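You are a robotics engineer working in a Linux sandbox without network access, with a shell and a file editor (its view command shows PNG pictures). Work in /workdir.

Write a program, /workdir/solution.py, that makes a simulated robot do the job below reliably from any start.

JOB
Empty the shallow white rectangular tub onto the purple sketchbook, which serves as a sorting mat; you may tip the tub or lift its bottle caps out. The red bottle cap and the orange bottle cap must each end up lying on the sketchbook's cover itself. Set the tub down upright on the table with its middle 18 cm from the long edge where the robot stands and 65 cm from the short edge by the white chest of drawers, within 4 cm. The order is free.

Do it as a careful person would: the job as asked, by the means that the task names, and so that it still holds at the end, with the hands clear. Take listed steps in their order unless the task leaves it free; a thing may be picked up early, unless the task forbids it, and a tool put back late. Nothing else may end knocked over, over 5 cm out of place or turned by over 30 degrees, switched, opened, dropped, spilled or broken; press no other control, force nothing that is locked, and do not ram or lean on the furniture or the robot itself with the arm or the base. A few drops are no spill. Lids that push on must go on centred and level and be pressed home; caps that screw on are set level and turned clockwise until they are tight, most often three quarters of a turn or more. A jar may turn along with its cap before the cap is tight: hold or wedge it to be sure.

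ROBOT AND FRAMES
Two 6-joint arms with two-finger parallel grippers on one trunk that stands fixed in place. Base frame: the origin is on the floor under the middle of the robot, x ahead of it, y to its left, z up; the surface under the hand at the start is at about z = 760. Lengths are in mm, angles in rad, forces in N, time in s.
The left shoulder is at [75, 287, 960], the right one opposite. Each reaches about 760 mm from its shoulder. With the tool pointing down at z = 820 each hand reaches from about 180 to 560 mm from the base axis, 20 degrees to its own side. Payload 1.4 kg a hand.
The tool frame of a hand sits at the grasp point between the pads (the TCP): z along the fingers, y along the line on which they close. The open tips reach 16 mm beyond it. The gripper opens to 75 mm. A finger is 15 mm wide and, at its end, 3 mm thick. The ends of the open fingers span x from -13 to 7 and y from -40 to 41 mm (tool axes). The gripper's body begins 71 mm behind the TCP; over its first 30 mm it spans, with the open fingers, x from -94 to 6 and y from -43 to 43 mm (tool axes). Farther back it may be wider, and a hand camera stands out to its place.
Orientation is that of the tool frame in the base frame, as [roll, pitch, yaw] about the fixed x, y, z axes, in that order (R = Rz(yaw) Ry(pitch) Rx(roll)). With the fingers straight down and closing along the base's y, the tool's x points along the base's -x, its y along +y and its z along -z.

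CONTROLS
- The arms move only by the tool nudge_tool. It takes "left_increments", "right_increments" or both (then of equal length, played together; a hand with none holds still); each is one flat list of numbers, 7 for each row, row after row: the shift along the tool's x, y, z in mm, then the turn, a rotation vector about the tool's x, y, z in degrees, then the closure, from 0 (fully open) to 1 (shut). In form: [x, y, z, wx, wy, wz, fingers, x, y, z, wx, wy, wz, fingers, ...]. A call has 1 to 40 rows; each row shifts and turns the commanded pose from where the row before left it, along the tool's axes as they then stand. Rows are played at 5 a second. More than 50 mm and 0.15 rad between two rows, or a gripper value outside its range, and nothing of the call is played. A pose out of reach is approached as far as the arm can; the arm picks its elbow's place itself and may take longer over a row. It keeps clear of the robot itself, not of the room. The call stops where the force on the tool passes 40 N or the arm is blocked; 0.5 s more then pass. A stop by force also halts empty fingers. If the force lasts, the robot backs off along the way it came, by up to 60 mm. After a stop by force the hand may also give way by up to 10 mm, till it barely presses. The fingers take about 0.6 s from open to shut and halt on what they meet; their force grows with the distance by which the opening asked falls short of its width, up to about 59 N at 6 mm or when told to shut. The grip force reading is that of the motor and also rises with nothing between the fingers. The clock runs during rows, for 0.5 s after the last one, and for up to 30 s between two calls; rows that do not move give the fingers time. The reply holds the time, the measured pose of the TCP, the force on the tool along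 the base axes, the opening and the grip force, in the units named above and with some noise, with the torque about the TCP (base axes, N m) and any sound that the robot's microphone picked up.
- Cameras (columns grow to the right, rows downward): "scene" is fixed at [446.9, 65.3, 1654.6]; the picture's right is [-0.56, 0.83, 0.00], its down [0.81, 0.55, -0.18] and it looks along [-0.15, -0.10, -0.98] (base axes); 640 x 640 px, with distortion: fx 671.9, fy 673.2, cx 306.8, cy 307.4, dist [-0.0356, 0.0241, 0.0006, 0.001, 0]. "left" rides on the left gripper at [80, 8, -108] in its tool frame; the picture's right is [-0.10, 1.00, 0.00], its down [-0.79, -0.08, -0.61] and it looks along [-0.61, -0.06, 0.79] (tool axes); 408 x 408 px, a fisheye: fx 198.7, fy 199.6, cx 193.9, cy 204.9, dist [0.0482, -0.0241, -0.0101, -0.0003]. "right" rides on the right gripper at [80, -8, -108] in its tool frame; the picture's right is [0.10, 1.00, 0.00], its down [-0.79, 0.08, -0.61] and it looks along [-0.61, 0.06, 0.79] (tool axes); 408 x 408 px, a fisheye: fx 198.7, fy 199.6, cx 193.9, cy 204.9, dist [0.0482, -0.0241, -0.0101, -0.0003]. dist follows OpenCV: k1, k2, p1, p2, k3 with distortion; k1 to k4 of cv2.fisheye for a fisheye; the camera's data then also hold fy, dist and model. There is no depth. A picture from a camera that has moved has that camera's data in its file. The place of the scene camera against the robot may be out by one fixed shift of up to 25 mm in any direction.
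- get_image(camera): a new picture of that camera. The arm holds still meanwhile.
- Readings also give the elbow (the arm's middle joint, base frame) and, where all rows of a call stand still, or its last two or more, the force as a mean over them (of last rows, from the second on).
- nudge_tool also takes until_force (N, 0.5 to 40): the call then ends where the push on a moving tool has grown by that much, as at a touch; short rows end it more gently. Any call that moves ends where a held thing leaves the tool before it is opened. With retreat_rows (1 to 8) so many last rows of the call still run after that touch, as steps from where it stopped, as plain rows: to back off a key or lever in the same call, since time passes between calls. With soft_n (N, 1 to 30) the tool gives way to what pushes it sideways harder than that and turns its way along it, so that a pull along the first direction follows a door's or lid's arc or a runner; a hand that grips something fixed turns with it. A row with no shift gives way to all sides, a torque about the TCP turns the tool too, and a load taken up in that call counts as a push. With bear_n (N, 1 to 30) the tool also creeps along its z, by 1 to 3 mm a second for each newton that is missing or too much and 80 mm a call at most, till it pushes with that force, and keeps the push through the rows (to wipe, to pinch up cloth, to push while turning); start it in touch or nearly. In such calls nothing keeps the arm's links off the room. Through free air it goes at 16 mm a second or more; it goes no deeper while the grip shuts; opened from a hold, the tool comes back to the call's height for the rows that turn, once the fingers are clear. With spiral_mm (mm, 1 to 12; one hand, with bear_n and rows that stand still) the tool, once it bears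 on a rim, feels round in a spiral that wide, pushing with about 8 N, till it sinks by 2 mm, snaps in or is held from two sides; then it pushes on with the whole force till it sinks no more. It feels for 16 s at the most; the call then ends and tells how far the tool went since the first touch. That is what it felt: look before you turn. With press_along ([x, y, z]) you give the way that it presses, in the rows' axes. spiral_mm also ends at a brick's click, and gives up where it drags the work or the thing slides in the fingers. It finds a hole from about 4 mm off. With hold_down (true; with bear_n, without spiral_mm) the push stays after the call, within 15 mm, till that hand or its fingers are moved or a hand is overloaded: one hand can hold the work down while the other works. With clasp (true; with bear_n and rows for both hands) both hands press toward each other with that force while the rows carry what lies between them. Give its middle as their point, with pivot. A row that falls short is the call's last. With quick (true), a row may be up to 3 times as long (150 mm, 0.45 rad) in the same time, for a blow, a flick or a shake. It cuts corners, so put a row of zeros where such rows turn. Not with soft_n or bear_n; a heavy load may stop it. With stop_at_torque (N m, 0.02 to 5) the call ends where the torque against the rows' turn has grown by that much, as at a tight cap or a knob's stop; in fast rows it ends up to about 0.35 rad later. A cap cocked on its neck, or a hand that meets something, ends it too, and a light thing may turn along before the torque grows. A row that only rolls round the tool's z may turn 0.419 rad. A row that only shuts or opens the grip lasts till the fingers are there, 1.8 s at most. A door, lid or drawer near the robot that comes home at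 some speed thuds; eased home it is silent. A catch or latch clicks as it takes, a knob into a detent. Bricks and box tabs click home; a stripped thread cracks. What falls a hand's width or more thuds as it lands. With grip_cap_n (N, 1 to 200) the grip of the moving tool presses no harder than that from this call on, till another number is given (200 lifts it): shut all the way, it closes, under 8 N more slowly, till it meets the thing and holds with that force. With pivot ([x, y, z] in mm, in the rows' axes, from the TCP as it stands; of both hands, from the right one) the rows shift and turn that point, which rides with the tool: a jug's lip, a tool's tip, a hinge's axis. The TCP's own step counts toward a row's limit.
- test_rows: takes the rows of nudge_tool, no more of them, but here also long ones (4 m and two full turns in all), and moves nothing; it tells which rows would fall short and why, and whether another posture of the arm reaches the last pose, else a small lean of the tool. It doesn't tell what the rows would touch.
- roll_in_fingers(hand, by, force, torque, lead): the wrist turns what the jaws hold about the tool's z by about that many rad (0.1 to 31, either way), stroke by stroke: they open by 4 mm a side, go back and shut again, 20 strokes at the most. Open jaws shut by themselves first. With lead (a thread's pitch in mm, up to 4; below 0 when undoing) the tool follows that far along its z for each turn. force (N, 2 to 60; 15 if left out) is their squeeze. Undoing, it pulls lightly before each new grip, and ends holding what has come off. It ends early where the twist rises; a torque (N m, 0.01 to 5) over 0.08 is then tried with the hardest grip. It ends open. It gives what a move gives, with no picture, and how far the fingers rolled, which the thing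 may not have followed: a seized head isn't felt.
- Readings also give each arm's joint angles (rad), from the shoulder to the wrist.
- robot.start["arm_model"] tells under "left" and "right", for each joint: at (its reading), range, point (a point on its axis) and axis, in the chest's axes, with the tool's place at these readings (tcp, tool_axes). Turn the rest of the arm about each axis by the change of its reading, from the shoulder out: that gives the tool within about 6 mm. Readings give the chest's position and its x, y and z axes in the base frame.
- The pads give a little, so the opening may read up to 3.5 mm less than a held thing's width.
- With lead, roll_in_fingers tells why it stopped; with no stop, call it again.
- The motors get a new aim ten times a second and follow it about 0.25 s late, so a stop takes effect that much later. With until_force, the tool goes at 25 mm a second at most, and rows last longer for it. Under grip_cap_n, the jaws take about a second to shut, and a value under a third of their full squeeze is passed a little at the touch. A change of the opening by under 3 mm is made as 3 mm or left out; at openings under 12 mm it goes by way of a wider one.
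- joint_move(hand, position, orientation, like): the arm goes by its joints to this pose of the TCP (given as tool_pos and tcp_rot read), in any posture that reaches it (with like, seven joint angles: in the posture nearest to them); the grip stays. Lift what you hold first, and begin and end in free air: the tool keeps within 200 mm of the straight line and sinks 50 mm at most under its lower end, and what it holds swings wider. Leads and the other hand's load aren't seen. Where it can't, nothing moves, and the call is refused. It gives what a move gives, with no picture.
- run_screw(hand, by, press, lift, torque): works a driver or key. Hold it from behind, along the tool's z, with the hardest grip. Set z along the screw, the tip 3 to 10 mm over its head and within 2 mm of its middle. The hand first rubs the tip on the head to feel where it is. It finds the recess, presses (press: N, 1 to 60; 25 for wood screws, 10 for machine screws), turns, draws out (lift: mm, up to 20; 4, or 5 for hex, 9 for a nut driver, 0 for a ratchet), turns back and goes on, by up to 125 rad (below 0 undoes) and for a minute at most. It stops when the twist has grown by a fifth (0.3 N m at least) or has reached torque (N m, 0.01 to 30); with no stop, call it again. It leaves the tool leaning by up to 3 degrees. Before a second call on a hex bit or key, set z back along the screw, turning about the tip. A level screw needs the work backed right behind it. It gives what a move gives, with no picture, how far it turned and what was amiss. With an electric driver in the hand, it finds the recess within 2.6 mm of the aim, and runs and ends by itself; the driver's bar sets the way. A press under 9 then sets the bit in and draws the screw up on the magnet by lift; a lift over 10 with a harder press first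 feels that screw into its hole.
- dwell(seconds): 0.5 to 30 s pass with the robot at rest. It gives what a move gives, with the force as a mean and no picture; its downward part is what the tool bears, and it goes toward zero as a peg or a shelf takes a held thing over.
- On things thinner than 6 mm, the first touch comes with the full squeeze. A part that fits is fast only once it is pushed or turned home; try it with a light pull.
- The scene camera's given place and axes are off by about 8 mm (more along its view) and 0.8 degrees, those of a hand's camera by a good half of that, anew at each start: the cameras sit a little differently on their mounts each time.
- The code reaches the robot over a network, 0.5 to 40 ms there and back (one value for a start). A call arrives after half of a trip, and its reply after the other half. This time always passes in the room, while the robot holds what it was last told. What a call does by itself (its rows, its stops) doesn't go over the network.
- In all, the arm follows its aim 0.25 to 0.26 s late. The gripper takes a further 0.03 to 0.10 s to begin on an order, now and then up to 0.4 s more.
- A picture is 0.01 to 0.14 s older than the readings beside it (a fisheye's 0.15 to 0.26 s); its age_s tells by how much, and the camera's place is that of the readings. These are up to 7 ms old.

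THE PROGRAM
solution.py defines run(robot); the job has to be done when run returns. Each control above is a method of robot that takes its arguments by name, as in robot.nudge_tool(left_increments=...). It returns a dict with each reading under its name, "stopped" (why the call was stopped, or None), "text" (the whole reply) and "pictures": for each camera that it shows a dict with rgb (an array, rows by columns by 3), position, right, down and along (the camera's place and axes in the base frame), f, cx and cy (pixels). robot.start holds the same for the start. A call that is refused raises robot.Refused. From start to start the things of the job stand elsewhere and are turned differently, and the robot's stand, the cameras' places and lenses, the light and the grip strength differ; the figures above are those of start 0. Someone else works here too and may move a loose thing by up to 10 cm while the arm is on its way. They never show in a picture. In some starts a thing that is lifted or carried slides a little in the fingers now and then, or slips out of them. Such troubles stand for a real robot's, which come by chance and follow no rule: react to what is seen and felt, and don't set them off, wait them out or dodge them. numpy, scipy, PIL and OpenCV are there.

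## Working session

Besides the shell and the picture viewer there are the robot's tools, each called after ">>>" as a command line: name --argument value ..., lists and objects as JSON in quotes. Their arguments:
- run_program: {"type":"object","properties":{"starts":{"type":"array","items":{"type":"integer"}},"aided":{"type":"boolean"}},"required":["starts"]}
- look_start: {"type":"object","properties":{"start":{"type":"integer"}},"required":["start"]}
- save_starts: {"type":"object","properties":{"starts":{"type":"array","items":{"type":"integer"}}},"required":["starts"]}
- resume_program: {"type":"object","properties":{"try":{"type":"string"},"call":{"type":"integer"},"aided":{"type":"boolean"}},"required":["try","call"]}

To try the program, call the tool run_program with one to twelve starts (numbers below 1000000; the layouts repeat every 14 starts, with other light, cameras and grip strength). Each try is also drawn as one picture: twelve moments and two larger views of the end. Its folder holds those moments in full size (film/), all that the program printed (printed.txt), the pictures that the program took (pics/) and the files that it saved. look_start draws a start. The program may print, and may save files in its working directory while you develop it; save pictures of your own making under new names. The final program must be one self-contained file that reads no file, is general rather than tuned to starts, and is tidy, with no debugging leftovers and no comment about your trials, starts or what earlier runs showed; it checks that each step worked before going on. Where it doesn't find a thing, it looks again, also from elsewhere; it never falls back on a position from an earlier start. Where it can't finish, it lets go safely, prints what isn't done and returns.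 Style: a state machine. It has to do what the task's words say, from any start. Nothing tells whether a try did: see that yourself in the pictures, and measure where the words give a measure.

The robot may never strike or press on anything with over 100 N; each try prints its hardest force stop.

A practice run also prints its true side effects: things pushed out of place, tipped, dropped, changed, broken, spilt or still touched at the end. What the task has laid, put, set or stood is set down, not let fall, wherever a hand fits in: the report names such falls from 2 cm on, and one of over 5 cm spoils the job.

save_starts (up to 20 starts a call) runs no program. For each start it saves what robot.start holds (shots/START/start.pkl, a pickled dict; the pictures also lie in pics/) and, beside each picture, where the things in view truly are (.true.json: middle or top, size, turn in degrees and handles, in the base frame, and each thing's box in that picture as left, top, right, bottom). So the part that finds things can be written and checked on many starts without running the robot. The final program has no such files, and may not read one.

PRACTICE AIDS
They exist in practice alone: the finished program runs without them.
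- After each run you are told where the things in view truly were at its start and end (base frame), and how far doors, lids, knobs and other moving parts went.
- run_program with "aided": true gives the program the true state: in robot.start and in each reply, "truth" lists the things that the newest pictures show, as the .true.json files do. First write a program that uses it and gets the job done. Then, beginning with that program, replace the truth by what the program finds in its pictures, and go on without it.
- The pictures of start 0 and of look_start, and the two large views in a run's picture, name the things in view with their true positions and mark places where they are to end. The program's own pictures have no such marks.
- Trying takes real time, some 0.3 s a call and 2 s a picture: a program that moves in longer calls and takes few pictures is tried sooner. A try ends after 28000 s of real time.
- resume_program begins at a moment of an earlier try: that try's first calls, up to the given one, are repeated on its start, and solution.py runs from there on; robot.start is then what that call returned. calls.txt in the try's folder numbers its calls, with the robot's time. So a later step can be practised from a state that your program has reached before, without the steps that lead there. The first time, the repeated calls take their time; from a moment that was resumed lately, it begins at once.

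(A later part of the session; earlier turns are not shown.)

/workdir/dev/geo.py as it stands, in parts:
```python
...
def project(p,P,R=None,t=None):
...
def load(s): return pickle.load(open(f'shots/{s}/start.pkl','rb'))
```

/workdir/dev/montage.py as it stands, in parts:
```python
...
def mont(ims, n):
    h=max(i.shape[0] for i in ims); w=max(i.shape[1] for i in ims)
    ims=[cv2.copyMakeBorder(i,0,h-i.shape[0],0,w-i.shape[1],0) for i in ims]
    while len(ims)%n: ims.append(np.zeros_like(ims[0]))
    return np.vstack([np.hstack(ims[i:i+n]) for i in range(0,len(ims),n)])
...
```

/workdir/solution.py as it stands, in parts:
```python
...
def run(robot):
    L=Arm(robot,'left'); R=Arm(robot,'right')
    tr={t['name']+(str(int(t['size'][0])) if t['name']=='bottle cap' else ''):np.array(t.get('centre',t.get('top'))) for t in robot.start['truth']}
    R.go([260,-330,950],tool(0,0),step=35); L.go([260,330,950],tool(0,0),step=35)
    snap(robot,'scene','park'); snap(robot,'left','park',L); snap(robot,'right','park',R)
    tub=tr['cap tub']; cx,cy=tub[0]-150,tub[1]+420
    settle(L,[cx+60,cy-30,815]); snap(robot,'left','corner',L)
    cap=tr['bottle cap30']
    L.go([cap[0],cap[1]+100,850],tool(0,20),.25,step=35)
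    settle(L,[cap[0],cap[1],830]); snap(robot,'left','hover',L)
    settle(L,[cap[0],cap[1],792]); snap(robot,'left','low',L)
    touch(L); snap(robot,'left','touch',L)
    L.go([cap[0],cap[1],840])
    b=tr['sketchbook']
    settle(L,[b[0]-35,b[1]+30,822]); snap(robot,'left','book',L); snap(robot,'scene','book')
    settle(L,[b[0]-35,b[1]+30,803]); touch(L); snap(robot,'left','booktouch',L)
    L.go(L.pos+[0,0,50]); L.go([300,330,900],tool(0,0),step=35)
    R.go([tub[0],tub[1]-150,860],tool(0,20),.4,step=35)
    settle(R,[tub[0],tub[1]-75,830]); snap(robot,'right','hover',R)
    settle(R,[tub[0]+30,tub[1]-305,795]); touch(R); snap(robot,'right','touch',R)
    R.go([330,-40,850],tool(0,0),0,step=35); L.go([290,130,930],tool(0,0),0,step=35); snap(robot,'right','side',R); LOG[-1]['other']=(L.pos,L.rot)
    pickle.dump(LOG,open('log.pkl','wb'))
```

View /workdir/dev/m0.png

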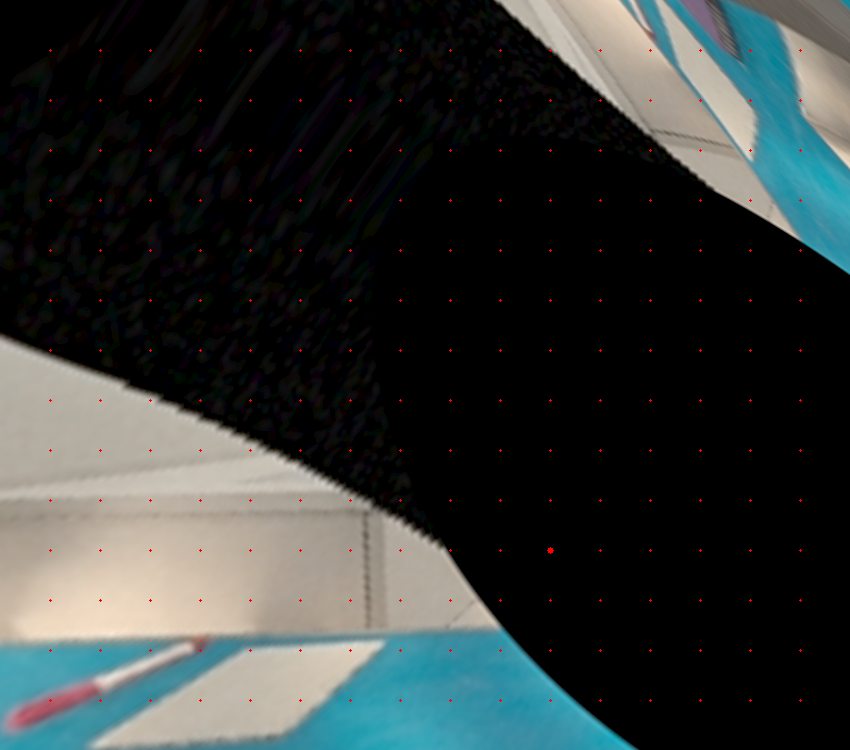

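```bash
cd /workdir; cat > dev/v5.py <<'E'
import sys,glob; sys.path.insert(0,'dev')
from geo import *; from montage import mont
c=[]
for s in range(60):
    d=load(s)
    for cam,o,sg in(('left','right',1),('right','left',-1)):
        p=d['pictures'][cam]; v=np.array(d[o+'_tool_pos'])-p['position']; ang=np.degrees(np.arccos(v@p['along']/np.linalg.norm(v)))
        if ang<58: c.append((np.linalg.norm(v),s,cam,o,sg))
ims=[]
for _,s,cam,o,sg in sorted(c)[:3]:
    d=load(s); p=d['pictures'][cam]; pos=np.array(d[o+'_tool_pos']); rot=Rot.from_euler('xyz',d[o+'_tcp_rot']).as_matrix()
    k=4; xs=np.arange(-100,30,1/k); zs=np.arange(-90,40,1/k); X,Z=np.meshgrid(xs,zs)
    P=pos+np.c_[X.ravel(),np.full(X.size,sg*39),Z.ravel()]@rot.T
    u=project(p,P).astype(np.float32); im=cv2.remap(p['rgb'][...,::-1],u[:,0].reshape(X.shape),u[:,1].reshape(X.shape),cv2.INTER_CUBIC)
    im=(255*(im/255.)**.6).astype(np.uint8)
    for x in range(-100,30,10):
        for z in range(-90,40,10): cv2.circle(im,((x+100)*k,(z+90)*k),3 if x==z==0 else 1,(0,0,255),-1)
    ims.append(im)
cv2.imwrite('dev/m0.png',mont(ims,3))
E
python3 dev/v5.py
```

```text
(no output)
```

View /workdir/dev/m0.png

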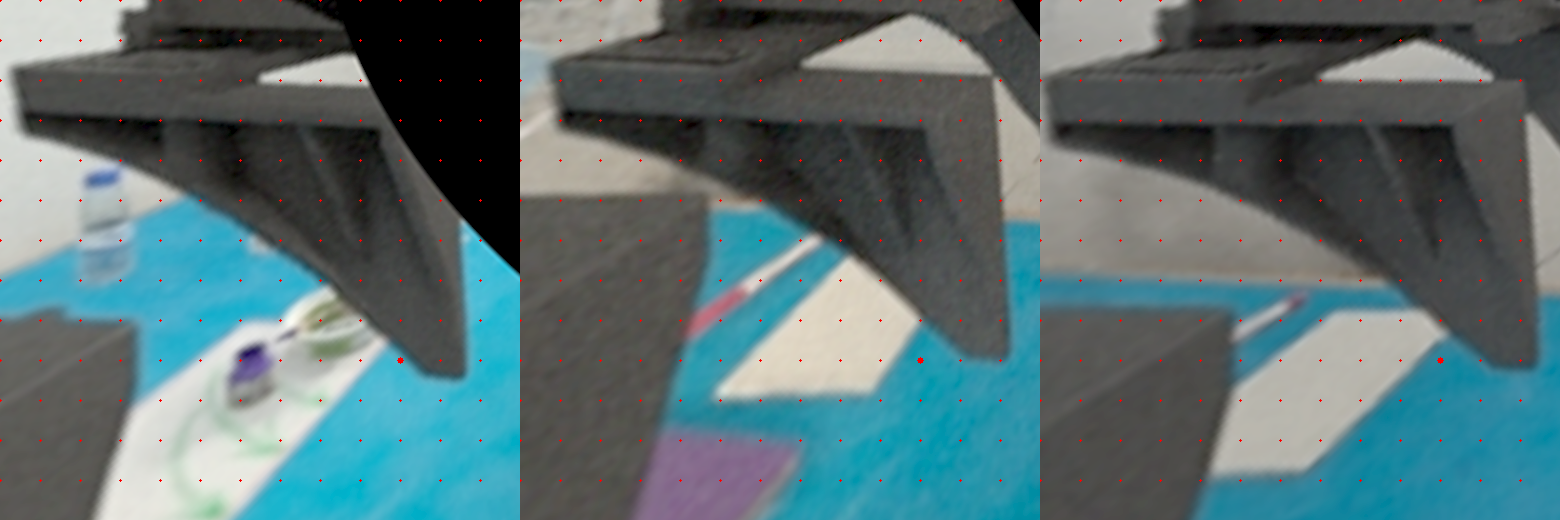

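```bash
cd /workdir; cp solution.py dev/explore2.py; cat > dev/p1_head.py <<'E'
"""Empty the white tub onto the purple sketchbook and set the tub down at its place.

The scene camera finds the things roughly. The hand cameras, calibrated on the fingertips,
measure them closely and also show how the hand is truly tilted. Each cap is lifted out and
laid on the cover; then the tub is pinched by a wall and carried to the place that is measured
from the table's edges. Lengths are in mm, angles in rad, places in the robot's base frame.
"""
from dataclasses import dataclass, replace
from enum import Enum, auto
from itertools import product

import cv2
import numpy as np
from scipy.optimize import least_squares
from scipy.spatial.transform import Rotation

# The table. The chest of drawers stands by the short edge on the robot's left.
TABLE_Z = 760.0
TABLE_TRIM = 14.0           # width of the wooden border round the blue top
FROM_LONG_EDGE = 180.0
FROM_SHORT_EDGE = 650.0

# The gripper, in tool axes.
FINGERTIP = np.array([7.0, 0.0, 16.0])      # the corner of the tips that the hand camera sees
PAD = np.array([0.0, 0.0, 12.0])            # the middle of the pads' lowest part
CAMERA = np.array([80.0, 0.0, -108.0])
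FULL_OPENING = 75.0

UP = np.array([0.0, 0.0, 1.0])


def turn(vector):
    """The rotation matrix of a rotation vector."""
    return cv2.Rodrigues(np.asarray(vector, float))[0]


def turn_vector(matrix):
    return Rotation.from_matrix(matrix).as_rotvec()


def heading(angle):
    return np.array([np.cos(angle), np.sin(angle)])


def at_height(xy, z):
    xy = np.asarray(xy, float)
    return np.concatenate([xy, np.full(xy.shape[:-1] + (1,), z)], axis=-1)


def apart(a, b):
    """The level distance between two places."""
    return float(np.hypot(a[0] - b[0], a[1] - b[1]))


def square_grid(half, step):
    count = int(np.ceil(half / step))
    ticks = np.arange(-count, count + 1) * step
    return np.stack(np.meshgrid(ticks, ticks, indexing="ij"), axis=-1)


# ---------------------------------------------------------------------------- the things

@dataclass(frozen=True)
class Shape:
    name: str
    length: float
    width: float
    height: float
    colour: str
    against: tuple          # colours that show where the thing is not
    coloured_from: float    # height from which it has its colour
    is_round: bool = False


TUB = Shape("tub", 150, 105, 30, "pale", ("blue", "purple"), 0)
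BOOK = Shape("sketchbook", 210, 155, 13, "purple", ("blue",), 13)
RED = Shape("red cap", 30, 30, 12, "red", ("blue", "purple", "pale"), 0, True)
ORANGE = Shape("orange cap", 31, 31, 17, "orange", ("blue", "purple", "pale"), 0, True)
CAPS = (RED, ORANGE)
TUB_WALL = 2.0


@dataclass(frozen=True)
class Thing:
    shape: Shape
    xy: np.ndarray
    yaw: float = 0.0        # direction of its length
    base: float = TABLE_Z

    @property
    def top(self):
        return self.base + self.shape.height

    @property
    def axes(self):
        return np.array([heading(self.yaw), heading(self.yaw + np.pi / 2)])

    def distance(self, xy):
        """How far places lie outside the footprint; below zero inside it."""
        offset = np.asarray(xy)[..., :2] - self.xy
        if self.shape.is_round:
            return np.linalg.norm(offset, axis=-1) - self.shape.width / 2
        beyond = np.abs(offset @ self.axes.T) - [self.shape.length / 2, self.shape.width / 2]
        return np.linalg.norm(np.maximum(beyond, 0), axis=-1) + np.minimum(beyond.max(axis=-1), 0)

    def miss(self, origin, rays):
        """How far rays pass outside the coloured body; zero for those that graze it."""
        levels = np.unique(np.linspace(self.base + self.shape.coloured_from, self.top, 7))
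        return np.min([self.distance(meet_level(origin, rays, z)) for z in levels], axis=0)


def meet_level(origin, rays, z):
    return origin[:2] + rays[:, :2] * ((z - origin[2]) / np.minimum(rays[:, 2], -0.02))[:, None]


# ---------------------------------------------------------------------------- seeing

def colour_masks(rgb):
    smooth = cv2.GaussianBlur(rgb.astype(np.float32) / 255, (0, 0), 0.7)
    hue, saturation, value = cv2.split(cv2.cvtColor(smooth, cv2.COLOR_RGB2HSV))
    bluish = (hue > 178) & (hue < 225) & (saturation > 0.5)
    table = value[bluish & (value > 0.08)]
    value = value / (np.median(table) if table.size else 0.5)
    lit = value > 0.2
    purple = lit & (hue > 245) & (hue < 325) & (saturation > 0.22) & (saturation < 0.7)
    return {
        "blue": lit & bluish,
        "purple": purple,
        "red": lit & ((hue > 345) | (hue < 10)) & (saturation > 0.48),
        "orange": lit & (hue > 13) & (hue < 36) & (saturation > 0.56),
        "wood": lit & (hue > 15) & (hue < 50) & (saturation > 0.3),
        "pale": (value > 0.52) & (saturation < 0.42) & ~purple,
    }


def border(inner, outer, gap=3.5):
    """The pixels, to half a pixel, where one mask gives way to another."""
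    to_inner, to_outer = (cv2.distanceTransform((~mask).astype(np.uint8), cv2.DIST_L2, 5)
                          for mask in (inner, outer))
    side, near = to_inner < to_outer, to_inner + to_outer <= gap
    across = np.argwhere((side[:, 1:] != side[:, :-1]) & near[:, 1:] & near[:, :-1]) + [0, 0.5]
    along = np.argwhere((side[1:] != side[:-1]) & near[1:] & near[:-1]) + [0.5, 0]
    return np.vstack([across, along])[:, ::-1]


class View:
    """A picture, its colours and the pose of the camera that took it."""

    def __init__(self, picture):
        self.rgb = picture["rgb"]
        self.position = np.array(picture["position"], float)
        axes = np.column_stack([picture["right"], picture["down"], picture["along"]])
        self.axes = Rotation.from_matrix(axes).as_matrix()
        self.fisheye = picture.get("model") == "fisheye"
        self.dist = np.array(picture.get("dist", np.zeros(5)), float)
        self.lens = np.array([[picture["f"], 0, picture["cx"]],
                              [0, picture.get("fy", picture["f"]), picture["cy"]], [0, 0, 1]])
        self.masks = colour_masks(self.rgb)

    def shift(self, pivot, rotation, offset):
        """Turn the camera about a point, then move it."""
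        self.position = pivot + rotation @ (self.position - pivot) + offset
        self.axes = rotation @ self.axes

    def pixels(self, points):
        """Where points show in the picture; far outside it for those out of view."""
        x, y, depth = np.moveaxis((points - self.position) @ self.axes, -1, 0)
        ahead = np.hypot(x, y) < 2.5 * depth
        x, y = (np.where(ahead, v / np.maximum(depth, 1e-6), 0) for v in (x, y))
        k, r2 = self.dist, x * x + y * y + 1e-12
        if self.fisheye:
            angle = np.arctan(np.sqrt(r2))
            scale = angle * np.polyval([*k[::-1], 1], angle ** 2) / np.sqrt(r2)
            x, y = x * scale, y * scale
        else:
            scale = np.polyval([k[4], k[1], k[0], 1], r2)
            x, y = (x * scale + 2 * k[2] * x * y + k[3] * (r2 + 2 * x * x),
                    y * scale + 2 * k[3] * x * y + k[2] * (r2 + 2 * y * y))
        pixels = np.stack([x, y], axis=-1) * np.diag(self.lens)[:2] + self.lens[:2, 2]
        return np.where(ahead[..., None], pixels, -1e3)

    def rays(self, pixels):
        if len(pixels) == 0:
            return np.zeros((0, 3))
        undistort = cv2.fisheye.undistortPoints if self.fisheye else cv2.undistortPoints
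        flat = undistort(np.array(pixels, float).reshape(-1, 1, 2), self.lens, self.dist)
        rays = at_height(flat.reshape(-1, 2), 1.0) @ self.axes.T
        return rays / np.linalg.norm(rays, axis=1, keepdims=True)

    def sides(self, shape):
        """The masks that speak for and against a thing."""
        return self.masks[shape.colour], np.any([self.masks[c] for c in shape.against], axis=0)

    def evidence(self, shape, base, grid):
        """For a grid of places: 1 where the thing may stand, -1 where it doesn't, 0 if hidden."""
        inner, outer = self.sides(shape)
        votes = inner.astype(np.float32) - outer
        maps = [cv2.remap(votes, self.pixels(at_height(grid, base + z)).astype(np.float32), None,
                          cv2.INTER_LINEAR) for z in (shape.coloured_from, shape.height)]
        return np.minimum(*maps)

    def search(self, shape, base, around, radius):
        """The pose within a radius that suits the picture best."""
        step, rim = max(2.0, shape.width / 32), shape.width / 5
        half = np.hypot(shape.length, shape.width) / 2 + rim
        grid, patch = square_grid(radius + half, step), square_grid(half, step)
        evidence = self.evidence(shape, base, grid + around)
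        away = np.linalg.norm(grid, axis=-1) / radius
        handicap = np.where(away > 1, 9.0, 0.03 * away)
        best, found = -np.inf, None
        for yaw in [0.0] if shape.is_round else np.radians(np.arange(0, 180, 5)):
            distance = Thing(shape, np.zeros(2), yaw).distance(patch)
            kernel = np.where(distance < 0, 1.0, -1.0 * (distance < rim)) / np.sum(distance < 0)
            score = cv2.filter2D(evidence, -1, kernel, borderType=cv2.BORDER_CONSTANT) - handicap
            peak = np.unravel_index(np.argmax(score), score.shape)
            if score[peak] > best:
                best, found = score[peak], Thing(shape, around + grid[peak], yaw, base)
        return found

    def agreement(self, thing):
        """The share of a thing that is seen, and the share that the picture contradicts."""
        shape = thing.shape
        grid = thing.xy + square_grid(shape.length, shape.width / 30)
        evidence, distance = self.evidence(shape, thing.base, grid), thing.distance(grid)
        inside, around = evidence[distance < -2], evidence[(distance > 3) & (distance < shape.width / 4)]
        return np.mean(inside > 0.5), max(np.mean(inside < -0.5), np.mean(around > 0.5))

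    def outline(self, thing, within):
        """Rays through the thing's outline, with the pixels that a mm makes on each."""
        rays = self.rays(border(*self.sides(thing.shape)))
        rays = rays[(rays[:, 2] < -0.2) & (np.abs(thing.miss(self.position, rays)) < within)]
        rays = rays[::max(1, len(rays) // 200)]
        return rays, self.lens[0, 0] * np.abs(rays[:, 2]) ** 1.5 / (self.position[2] - thing.top)

    def fit(self, things, pivot, tilt_doubt, height_doubt):
        """Fit things to their outlines, and with them the camera's tilt about a pivot and its
        height. The camera is corrected; returns the things, the rotation and the rise."""
        rotation, rise = np.eye(3), 0.0
        doubt = np.array([tilt_doubt, tilt_doubt, height_doubt] + [20, 20, 0.3] * len(things))
        so_far = np.zeros(len(doubt))
        for within, softness in ((22.0, 5.0), (8.0, 1.5)):
            outlines = [self.outline(thing, within) for thing in things]

            def moved(x):
                return [replace(thing, xy=thing.xy + change[:2], yaw=thing.yaw + change[2])
                        for thing, change in zip(things, x[3:].reshape(-1, 3))]

            def residuals(x):
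                tilt = turn([x[0], x[1], 0])
                origin = pivot + (rise + x[2]) * UP + tilt @ (self.position - pivot - rise * UP)
                parts = [(so_far + x) / doubt]
                for thing, (rays, scale) in zip(moved(x), outlines):
                    error = thing.miss(origin, rays @ tilt.T) * scale / softness
                    parts.append(0.5 * softness * np.sign(error) * np.sqrt(np.log1p(error ** 2)))
                return np.concatenate(parts)

            x = least_squares(residuals, np.zeros(len(doubt)), x_scale=doubt, max_nfev=25).x
            tilt = turn([x[0], x[1], 0])
            self.shift(pivot + rise * UP, tilt, x[2] * UP)
            things, rotation, rise, so_far = moved(x), tilt @ rotation, rise + x[2], so_far + x
        return things, rotation, rise

    def table_edge(self, outward, near):
        """The place on a table edge that is nearest to `near`, or None if the edge isn't seen.
        `outward` is roughly the direction in which the edge faces."""
        rays = self.rays(border(self.masks["blue"], self.masks["wood"], gap=5.0))
        points = meet_level(self.position, rays[rays[:, 2] < -0.35], TABLE_Z)
        if len(points) < 40:
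            return None
        votes = []
        for angle in outward + np.radians(np.arange(-30, 30.1, 0.5)):
            offsets = np.sort(points @ heading(angle))
            counts = np.searchsorted(offsets, offsets + 8) - np.arange(len(offsets))
            votes.append((counts.max(), angle, offsets[counts.argmax()] + 4))
        _, angle, offset = max(votes)
        points = points[np.abs(points @ heading(angle) - offset) < 6]
        middle = points.mean(axis=0)
        along, normal = np.linalg.svd(points - middle, full_matrices=False)[2]
        if len(points) < 40 or np.ptp(np.percentile(points @ along, [10, 90])) < 80:
            return None
        normal = normal * np.sign(normal @ heading(outward))
        return middle + along * ((near - middle) @ along) + normal * TABLE_TRIM

    def fingertip(self, expected):
        """The pixel of a fingertip's point, or None unless it shows clearly against the table."""
        left, top = np.round(expected).astype(int) - 22
        window = np.s_[top:top + 52, left:left + 44]
        blue = cv2.GaussianBlur(self.rgb[window][..., 2].astype(np.float32), (0, 0), 0.6)
        blue = cv2.resize(blue, None, fx=4, fy=4, interpolation=cv2.INTER_CUBIC)
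        dark = blue < (np.percentile(blue, 3) + np.median(blue[:88])) / 2
        count, labels, stats, _ = cv2.connectedComponentsWithStats(dark.astype(np.uint8))
        if count < 2:
            return None
        rows, columns = np.nonzero(labels == 1 + np.argmax(stats[1:, cv2.CC_STAT_AREA]))
        point = columns[rows < rows.min() + 12]
        tip = np.array([left + (point.mean() + 0.5) / 4 - 0.5, top + rows.min() / 4 - 0.5])
        column, row = np.round(tip).astype(int)
        clear = self.masks["blue"][row - 7:row - 2, column - 6:column + 7].mean() > 0.9
        return tip if clear and np.ptp(point) < 36 else None
E
cat > dev/t1.py <<'E'
import sys,glob,pickle,time; sys.path.insert(0,'dev')
from p1_head import *
np.set_printoptions(precision=1,suppress=True,linewidth=200,sign=' ')
def tr(truth):
    o={}
    for t in truth:
        if t['name']=='cap tub': o[TUB]=Thing(TUB,np.array(t['centre'][:2]),np.radians(t['yaw']),t['foot_top_z'][0])
        if t['name']=='sketchbook': o[BOOK]=Thing(BOOK,np.array(t['centre'][:2]),np.radians(t['yaw']+90))
        if t['name']=='bottle cap' and t['size'][0]>29.5:
            s=RED if t['size'][0]==30 else ORANGE; o[s]=Thing(s,np.array(t['centre'][:2]),0,t['foot_top_z'][0])
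        if t['name']=='craft table': o['table']=np.array(t['top'][:2])
    return o
def mount(e):
    v=View(e['pic']); ys=np.array([-1,1])*(e['op']/2+2); tips=[e['pos']+e['rot']@(FINGERTIP+[0,y,0]) for y in ys]
    px=[v.fingertip(v.pixels(t)) for t in tips]
    if any(p is None for p in px): return None
    A=[np.eye(3)-np.outer(r,r) for r in v.rays(px)]
    c=np.linalg.lstsq(np.vstack(A),np.concatenate([a@t for a,t in zip(A,tips)]),rcond=None)[0]
    return (c-v.position)@e['rot']
if __name__=='__main__':
  for f in sorted(glob.glob('runs/005_*/log.pkl')):
    L=pickle.load(open(f,'rb')); M={}; print(f); C={'left':(np.eye(3),0),'right':(np.eye(3),0)}
    for e in L:
        if e['cam']=='scene' or e['tag']=='side': continue
        T=tr(e['truth'])
        if e['tag']=='park': M[e['cam']]=mount(e); tab=T['table']; continue
        if M[e['cam']] is None: print('no mount'); continue
        t0=time.time(); v=View(e['pic']); v.position+=e['rot']@M[e['cam']]
        if e['tag']=='corner':
            a=v.table_edge(np.pi,e['pos'][:2]); b=v.table_edge(np.pi/2,e['pos'][:2]); print('  corner',round(a[0]-tab[0]+400,1),round(b[1]-tab[1]-750,1)); continue
        if e['tag'] not in('hover','touch','book'): continue
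        v.shift(e['pos'],C[e['cam']][0],C[e['cam']][1]*UP); pv=e['pos']+C[e['cam']][1]*UP
        th=[v.search(s,T[s].base,T[s].xy+[20,-20],140) for s in (TUB,BOOK,RED,ORANGE) if s in T and apart(T[s].xy,e['pos'])<220]
        ag=[v.agreement(t) for t in th]; th=[t for t,a in zip(th,ag) if a[0]>.2]
        if not th: continue
        th,R,dz=v.fit(th,pv,.06,5); C[e['cam']]=(R@C[e['cam']][0],dz+C[e['cam']][1]); R,dz=C[e['cam']]
        a=v.table_edge(np.pi,e['pos'][:2]); low=e['pos'][2]+dz+(R@e['rot']@FINGERTIP)[2]
        print('  %s %-5s'%(e['cam'][0],e['tag']),np.degrees(turn_vector(R))[:2],'dz %4.1f tip %5.1f'%(dz,low),*['%s%s y%.0f (%.2f %.2f)'%(t.shape.name[0],t.xy-T[t.shape].xy,(np.degrees(t.yaw-T[t.shape].yaw)+90)%180-90,*v.agreement(t)) for t in th if t.shape!=ORANGE],'e',None if a is None else round(a[0]-tab[0]+400))
E
python3 dev/t1.py
```

```text
runs/005_start0/log.pkl
no mount
no mount
no mount
no mount
no mount
no mount
  r hover [-5.2  0.5] dz  0.5 tip 814.0 t[-1.9  9.7] y-0 (0.67 0.00) r[-2.3 10.5] y0 (0.98 0.00) e None
runs/005_start1/log.pkl
no mount
no mount
no mount
no mount
no mount
no mount
  r hover [-1.2 -0.7] dz  1.8 tip 814.1 t[-6.9  4.6] y4 (0.73 0.00) r[-9.9  4.3] y0 (0.99 0.00) e None
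runs/005_start2/log.pkl
  corner -2.3 -5.0
  l hover [-0.4 -2.5] dz  6.4 tip 818.0 t[ 4.3  4.1] y0 (0.68 0.05) s[-11.9  11. ] y0 (0.57 0.00) r[ 3.3  4.4] y0 (1.00 0.00) e None
  l touch [-3.2 -1.7] dz  2.8 tip 760.1 t[ 1.5  3.2] y2 (0.48 0.09) r[ 11.2   2.8] y0 (0.16 0.79) e None
  l book  [-0.4 -4.6] dz  8.9 tip 812.9 s[ 3.   4.7] y-0 (0.92 0.00) e None
  r hover [ 0.4 -2.2] dz  3.4 tip 816.1 t[-0.2 -4.7] y0 (0.70 0.01) r[-1.8 -4.5] y0 (0.99 0.00) e None
runs/005_start27/log.pkl
  corner -2.6 13.2
  l hover [ 2.   2.5] dz  0.9 tip 814.7 t[ -0.9 -11.7] y-0 (0.66 0.00) s[-47.5 -27.6] y-89 (0.54 0.11) r[-1.7 -9.4] y0 (1.00 0.00) e None
  l touch [ 6.4 -0.8] dz  8.1 tip 772.2 t[  2.2 -10.1] y-4 (0.41 0.09) s[-67.2  -5.5] y29 (0.18 0.11) r[ 7.3 -8.7] y0 (1.00 0.00) e None
  l book  [ 2.5  1.6] dz  4.6 tip 810.7 s[-2.  -0.6] y-1 (0.90 0.00) e None
  r hover [ 2.3 -0.6] dz  2.9 tip 815.8 t[ 0.4 -3.4] y2 (0.71 0.00) r[-1.1 -3.3] y0 (1.00 0.00) e None
runs/005_start3/log.pkl
no mount
no mount
no mount
no mount
no mount
no mount
  r hover [-1.9 -1. ] dz  0.6 tip 813.5 t[ 0.2  1.7] y-1 (0.66 0.00) r[-0.3  1.5] y0 (1.00 0.00) e None
runs/005_start5/log.pkl
  corner -1.3 7.1
  l hover [ 2.5  1.4] dz -1.1 tip 813.4 t[ 1.5 -3.5] y1 (0.68 0.04) s[-13.1  -2.7] y-1 (0.53 0.00) r[ 0.1 -4.3] y0 (1.00 0.00) e None
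  l touch [ 2.4  2.5] dz -1.3 tip 763.0 t[ 1.3 -5.3] y1 (0.46 0.03) r[-2.6 -5.6] y0 (0.89 0.08) e None
  l book  [ 2.3  1.3] dz  0.5 tip 805.1 t[ 4.8 -4.9] y2 (0.29 0.00) s[-0.1  0.1] y1 (0.86 0.00) e None
  r hover [ 1.2  1. ] dz -2.0 tip 813.1 t[-4.6  7.4] y2 (0.72 0.03) s[-17.2  12.9] y1 (0.64 0.00) r[-6.1  7.6] y0 (1.00 0.00) e None
runs/005_start7/log.pkl
  corner -2.4 5.7
  l hover [ 1.4  0.6] dz -0.1 tip 812.6 t[ 0.5 -3.8] y0 (0.66 0.03) s[-11.7  -5.8] y1 (0.57 0.00) r[-0.5 -4. ] y0 (1.00 0.00) e None
  l touch [ 1.1  2.2] dz -1.3 tip 761.6 t[-0.9 -3.5] y1 (0.43 0.04) r[ 0.9 -3.6] y0 (0.75 0.20) e None
  l book  [ 1.5  0.5] dz  3.9 tip 810.1 s[-3.2 -0.1] y-0 (0.89 0.00) e None
  r hover [-0.3 -1.2] dz -2.1 tip 810.2 t[ 1.7  1.5] y-2 (0.64 0.04) s[-2.2 -2.3] y-2 (0.58 0.00) r[ 2.1  2.2] y0 (0.97 0.00) e None
runs/005_start9/log.pkl
  corner -4.4 -4.4
  l hover [-0.8 -2.5] dz  7.1 tip 820.7 t[ 1.   8.1] y-1 (0.67 0.00) s[-26.2   3.7] y-6 (0.50 0.01) r[-0.8  8. ] y0 (1.00 0.00) e None
  l touch [ 1.2  0.3] dz 16.3 tip 773.1 t[ 91.3  40.8] y77 (0.79 0.07) r[ 10.5   9. ] y0 (0.56 0.41) e None
  l book  [-4.  -5.1] dz  4.3 tip 810.9 t[ 2.7  3.4] y-0 (0.24 0.00) s[-0.8 -4.8] y0 (0.89 0.01) e None
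  r hover [-0.2  2. ] dz -7.5 tip 805.0 t[  1.5  11.3] y-2 (0.66 0.01) s[ 20.4   4.1] y1 (0.39 0.03) r[  0.9  11.4] y0 (0.99 0.00) e None
```

```bash
cd /workdir; cat > dev/t2.py <<'E'
import sys; sys.path.insert(0,'dev')
from t1 import *; from montage import mont
def paint(v):
    o=np.zeros_like(v.rgb)
    for k,c in(('wood',(0,80,120)),('blue',(160,60,0)),('purple',(160,0,160)),('pale',(220,220,220)),('red',(0,0,255)),('orange',(0,160,255))): o[v.masks[k]]=c
    return o
if __name__=='__main__':
  ims=[];ms=[]
  for s,tag,cam in(('0','park','left'),('27','hover','left'),('27','touch','left'),('9','touch','left')):
    e=[e for e in pickle.load(open(f'runs/005_start{s}/log.pkl','rb')) if e['tag']==tag and e['cam']==cam][0]
    v=View(e['pic']); ims.append(v.rgb[...,::-1]); ms.append(paint(v))
  cv2.imwrite('dev/m0.png',mont(ims+ms,4))
E
python3 dev/t2.py
```

```text
(no output)
```

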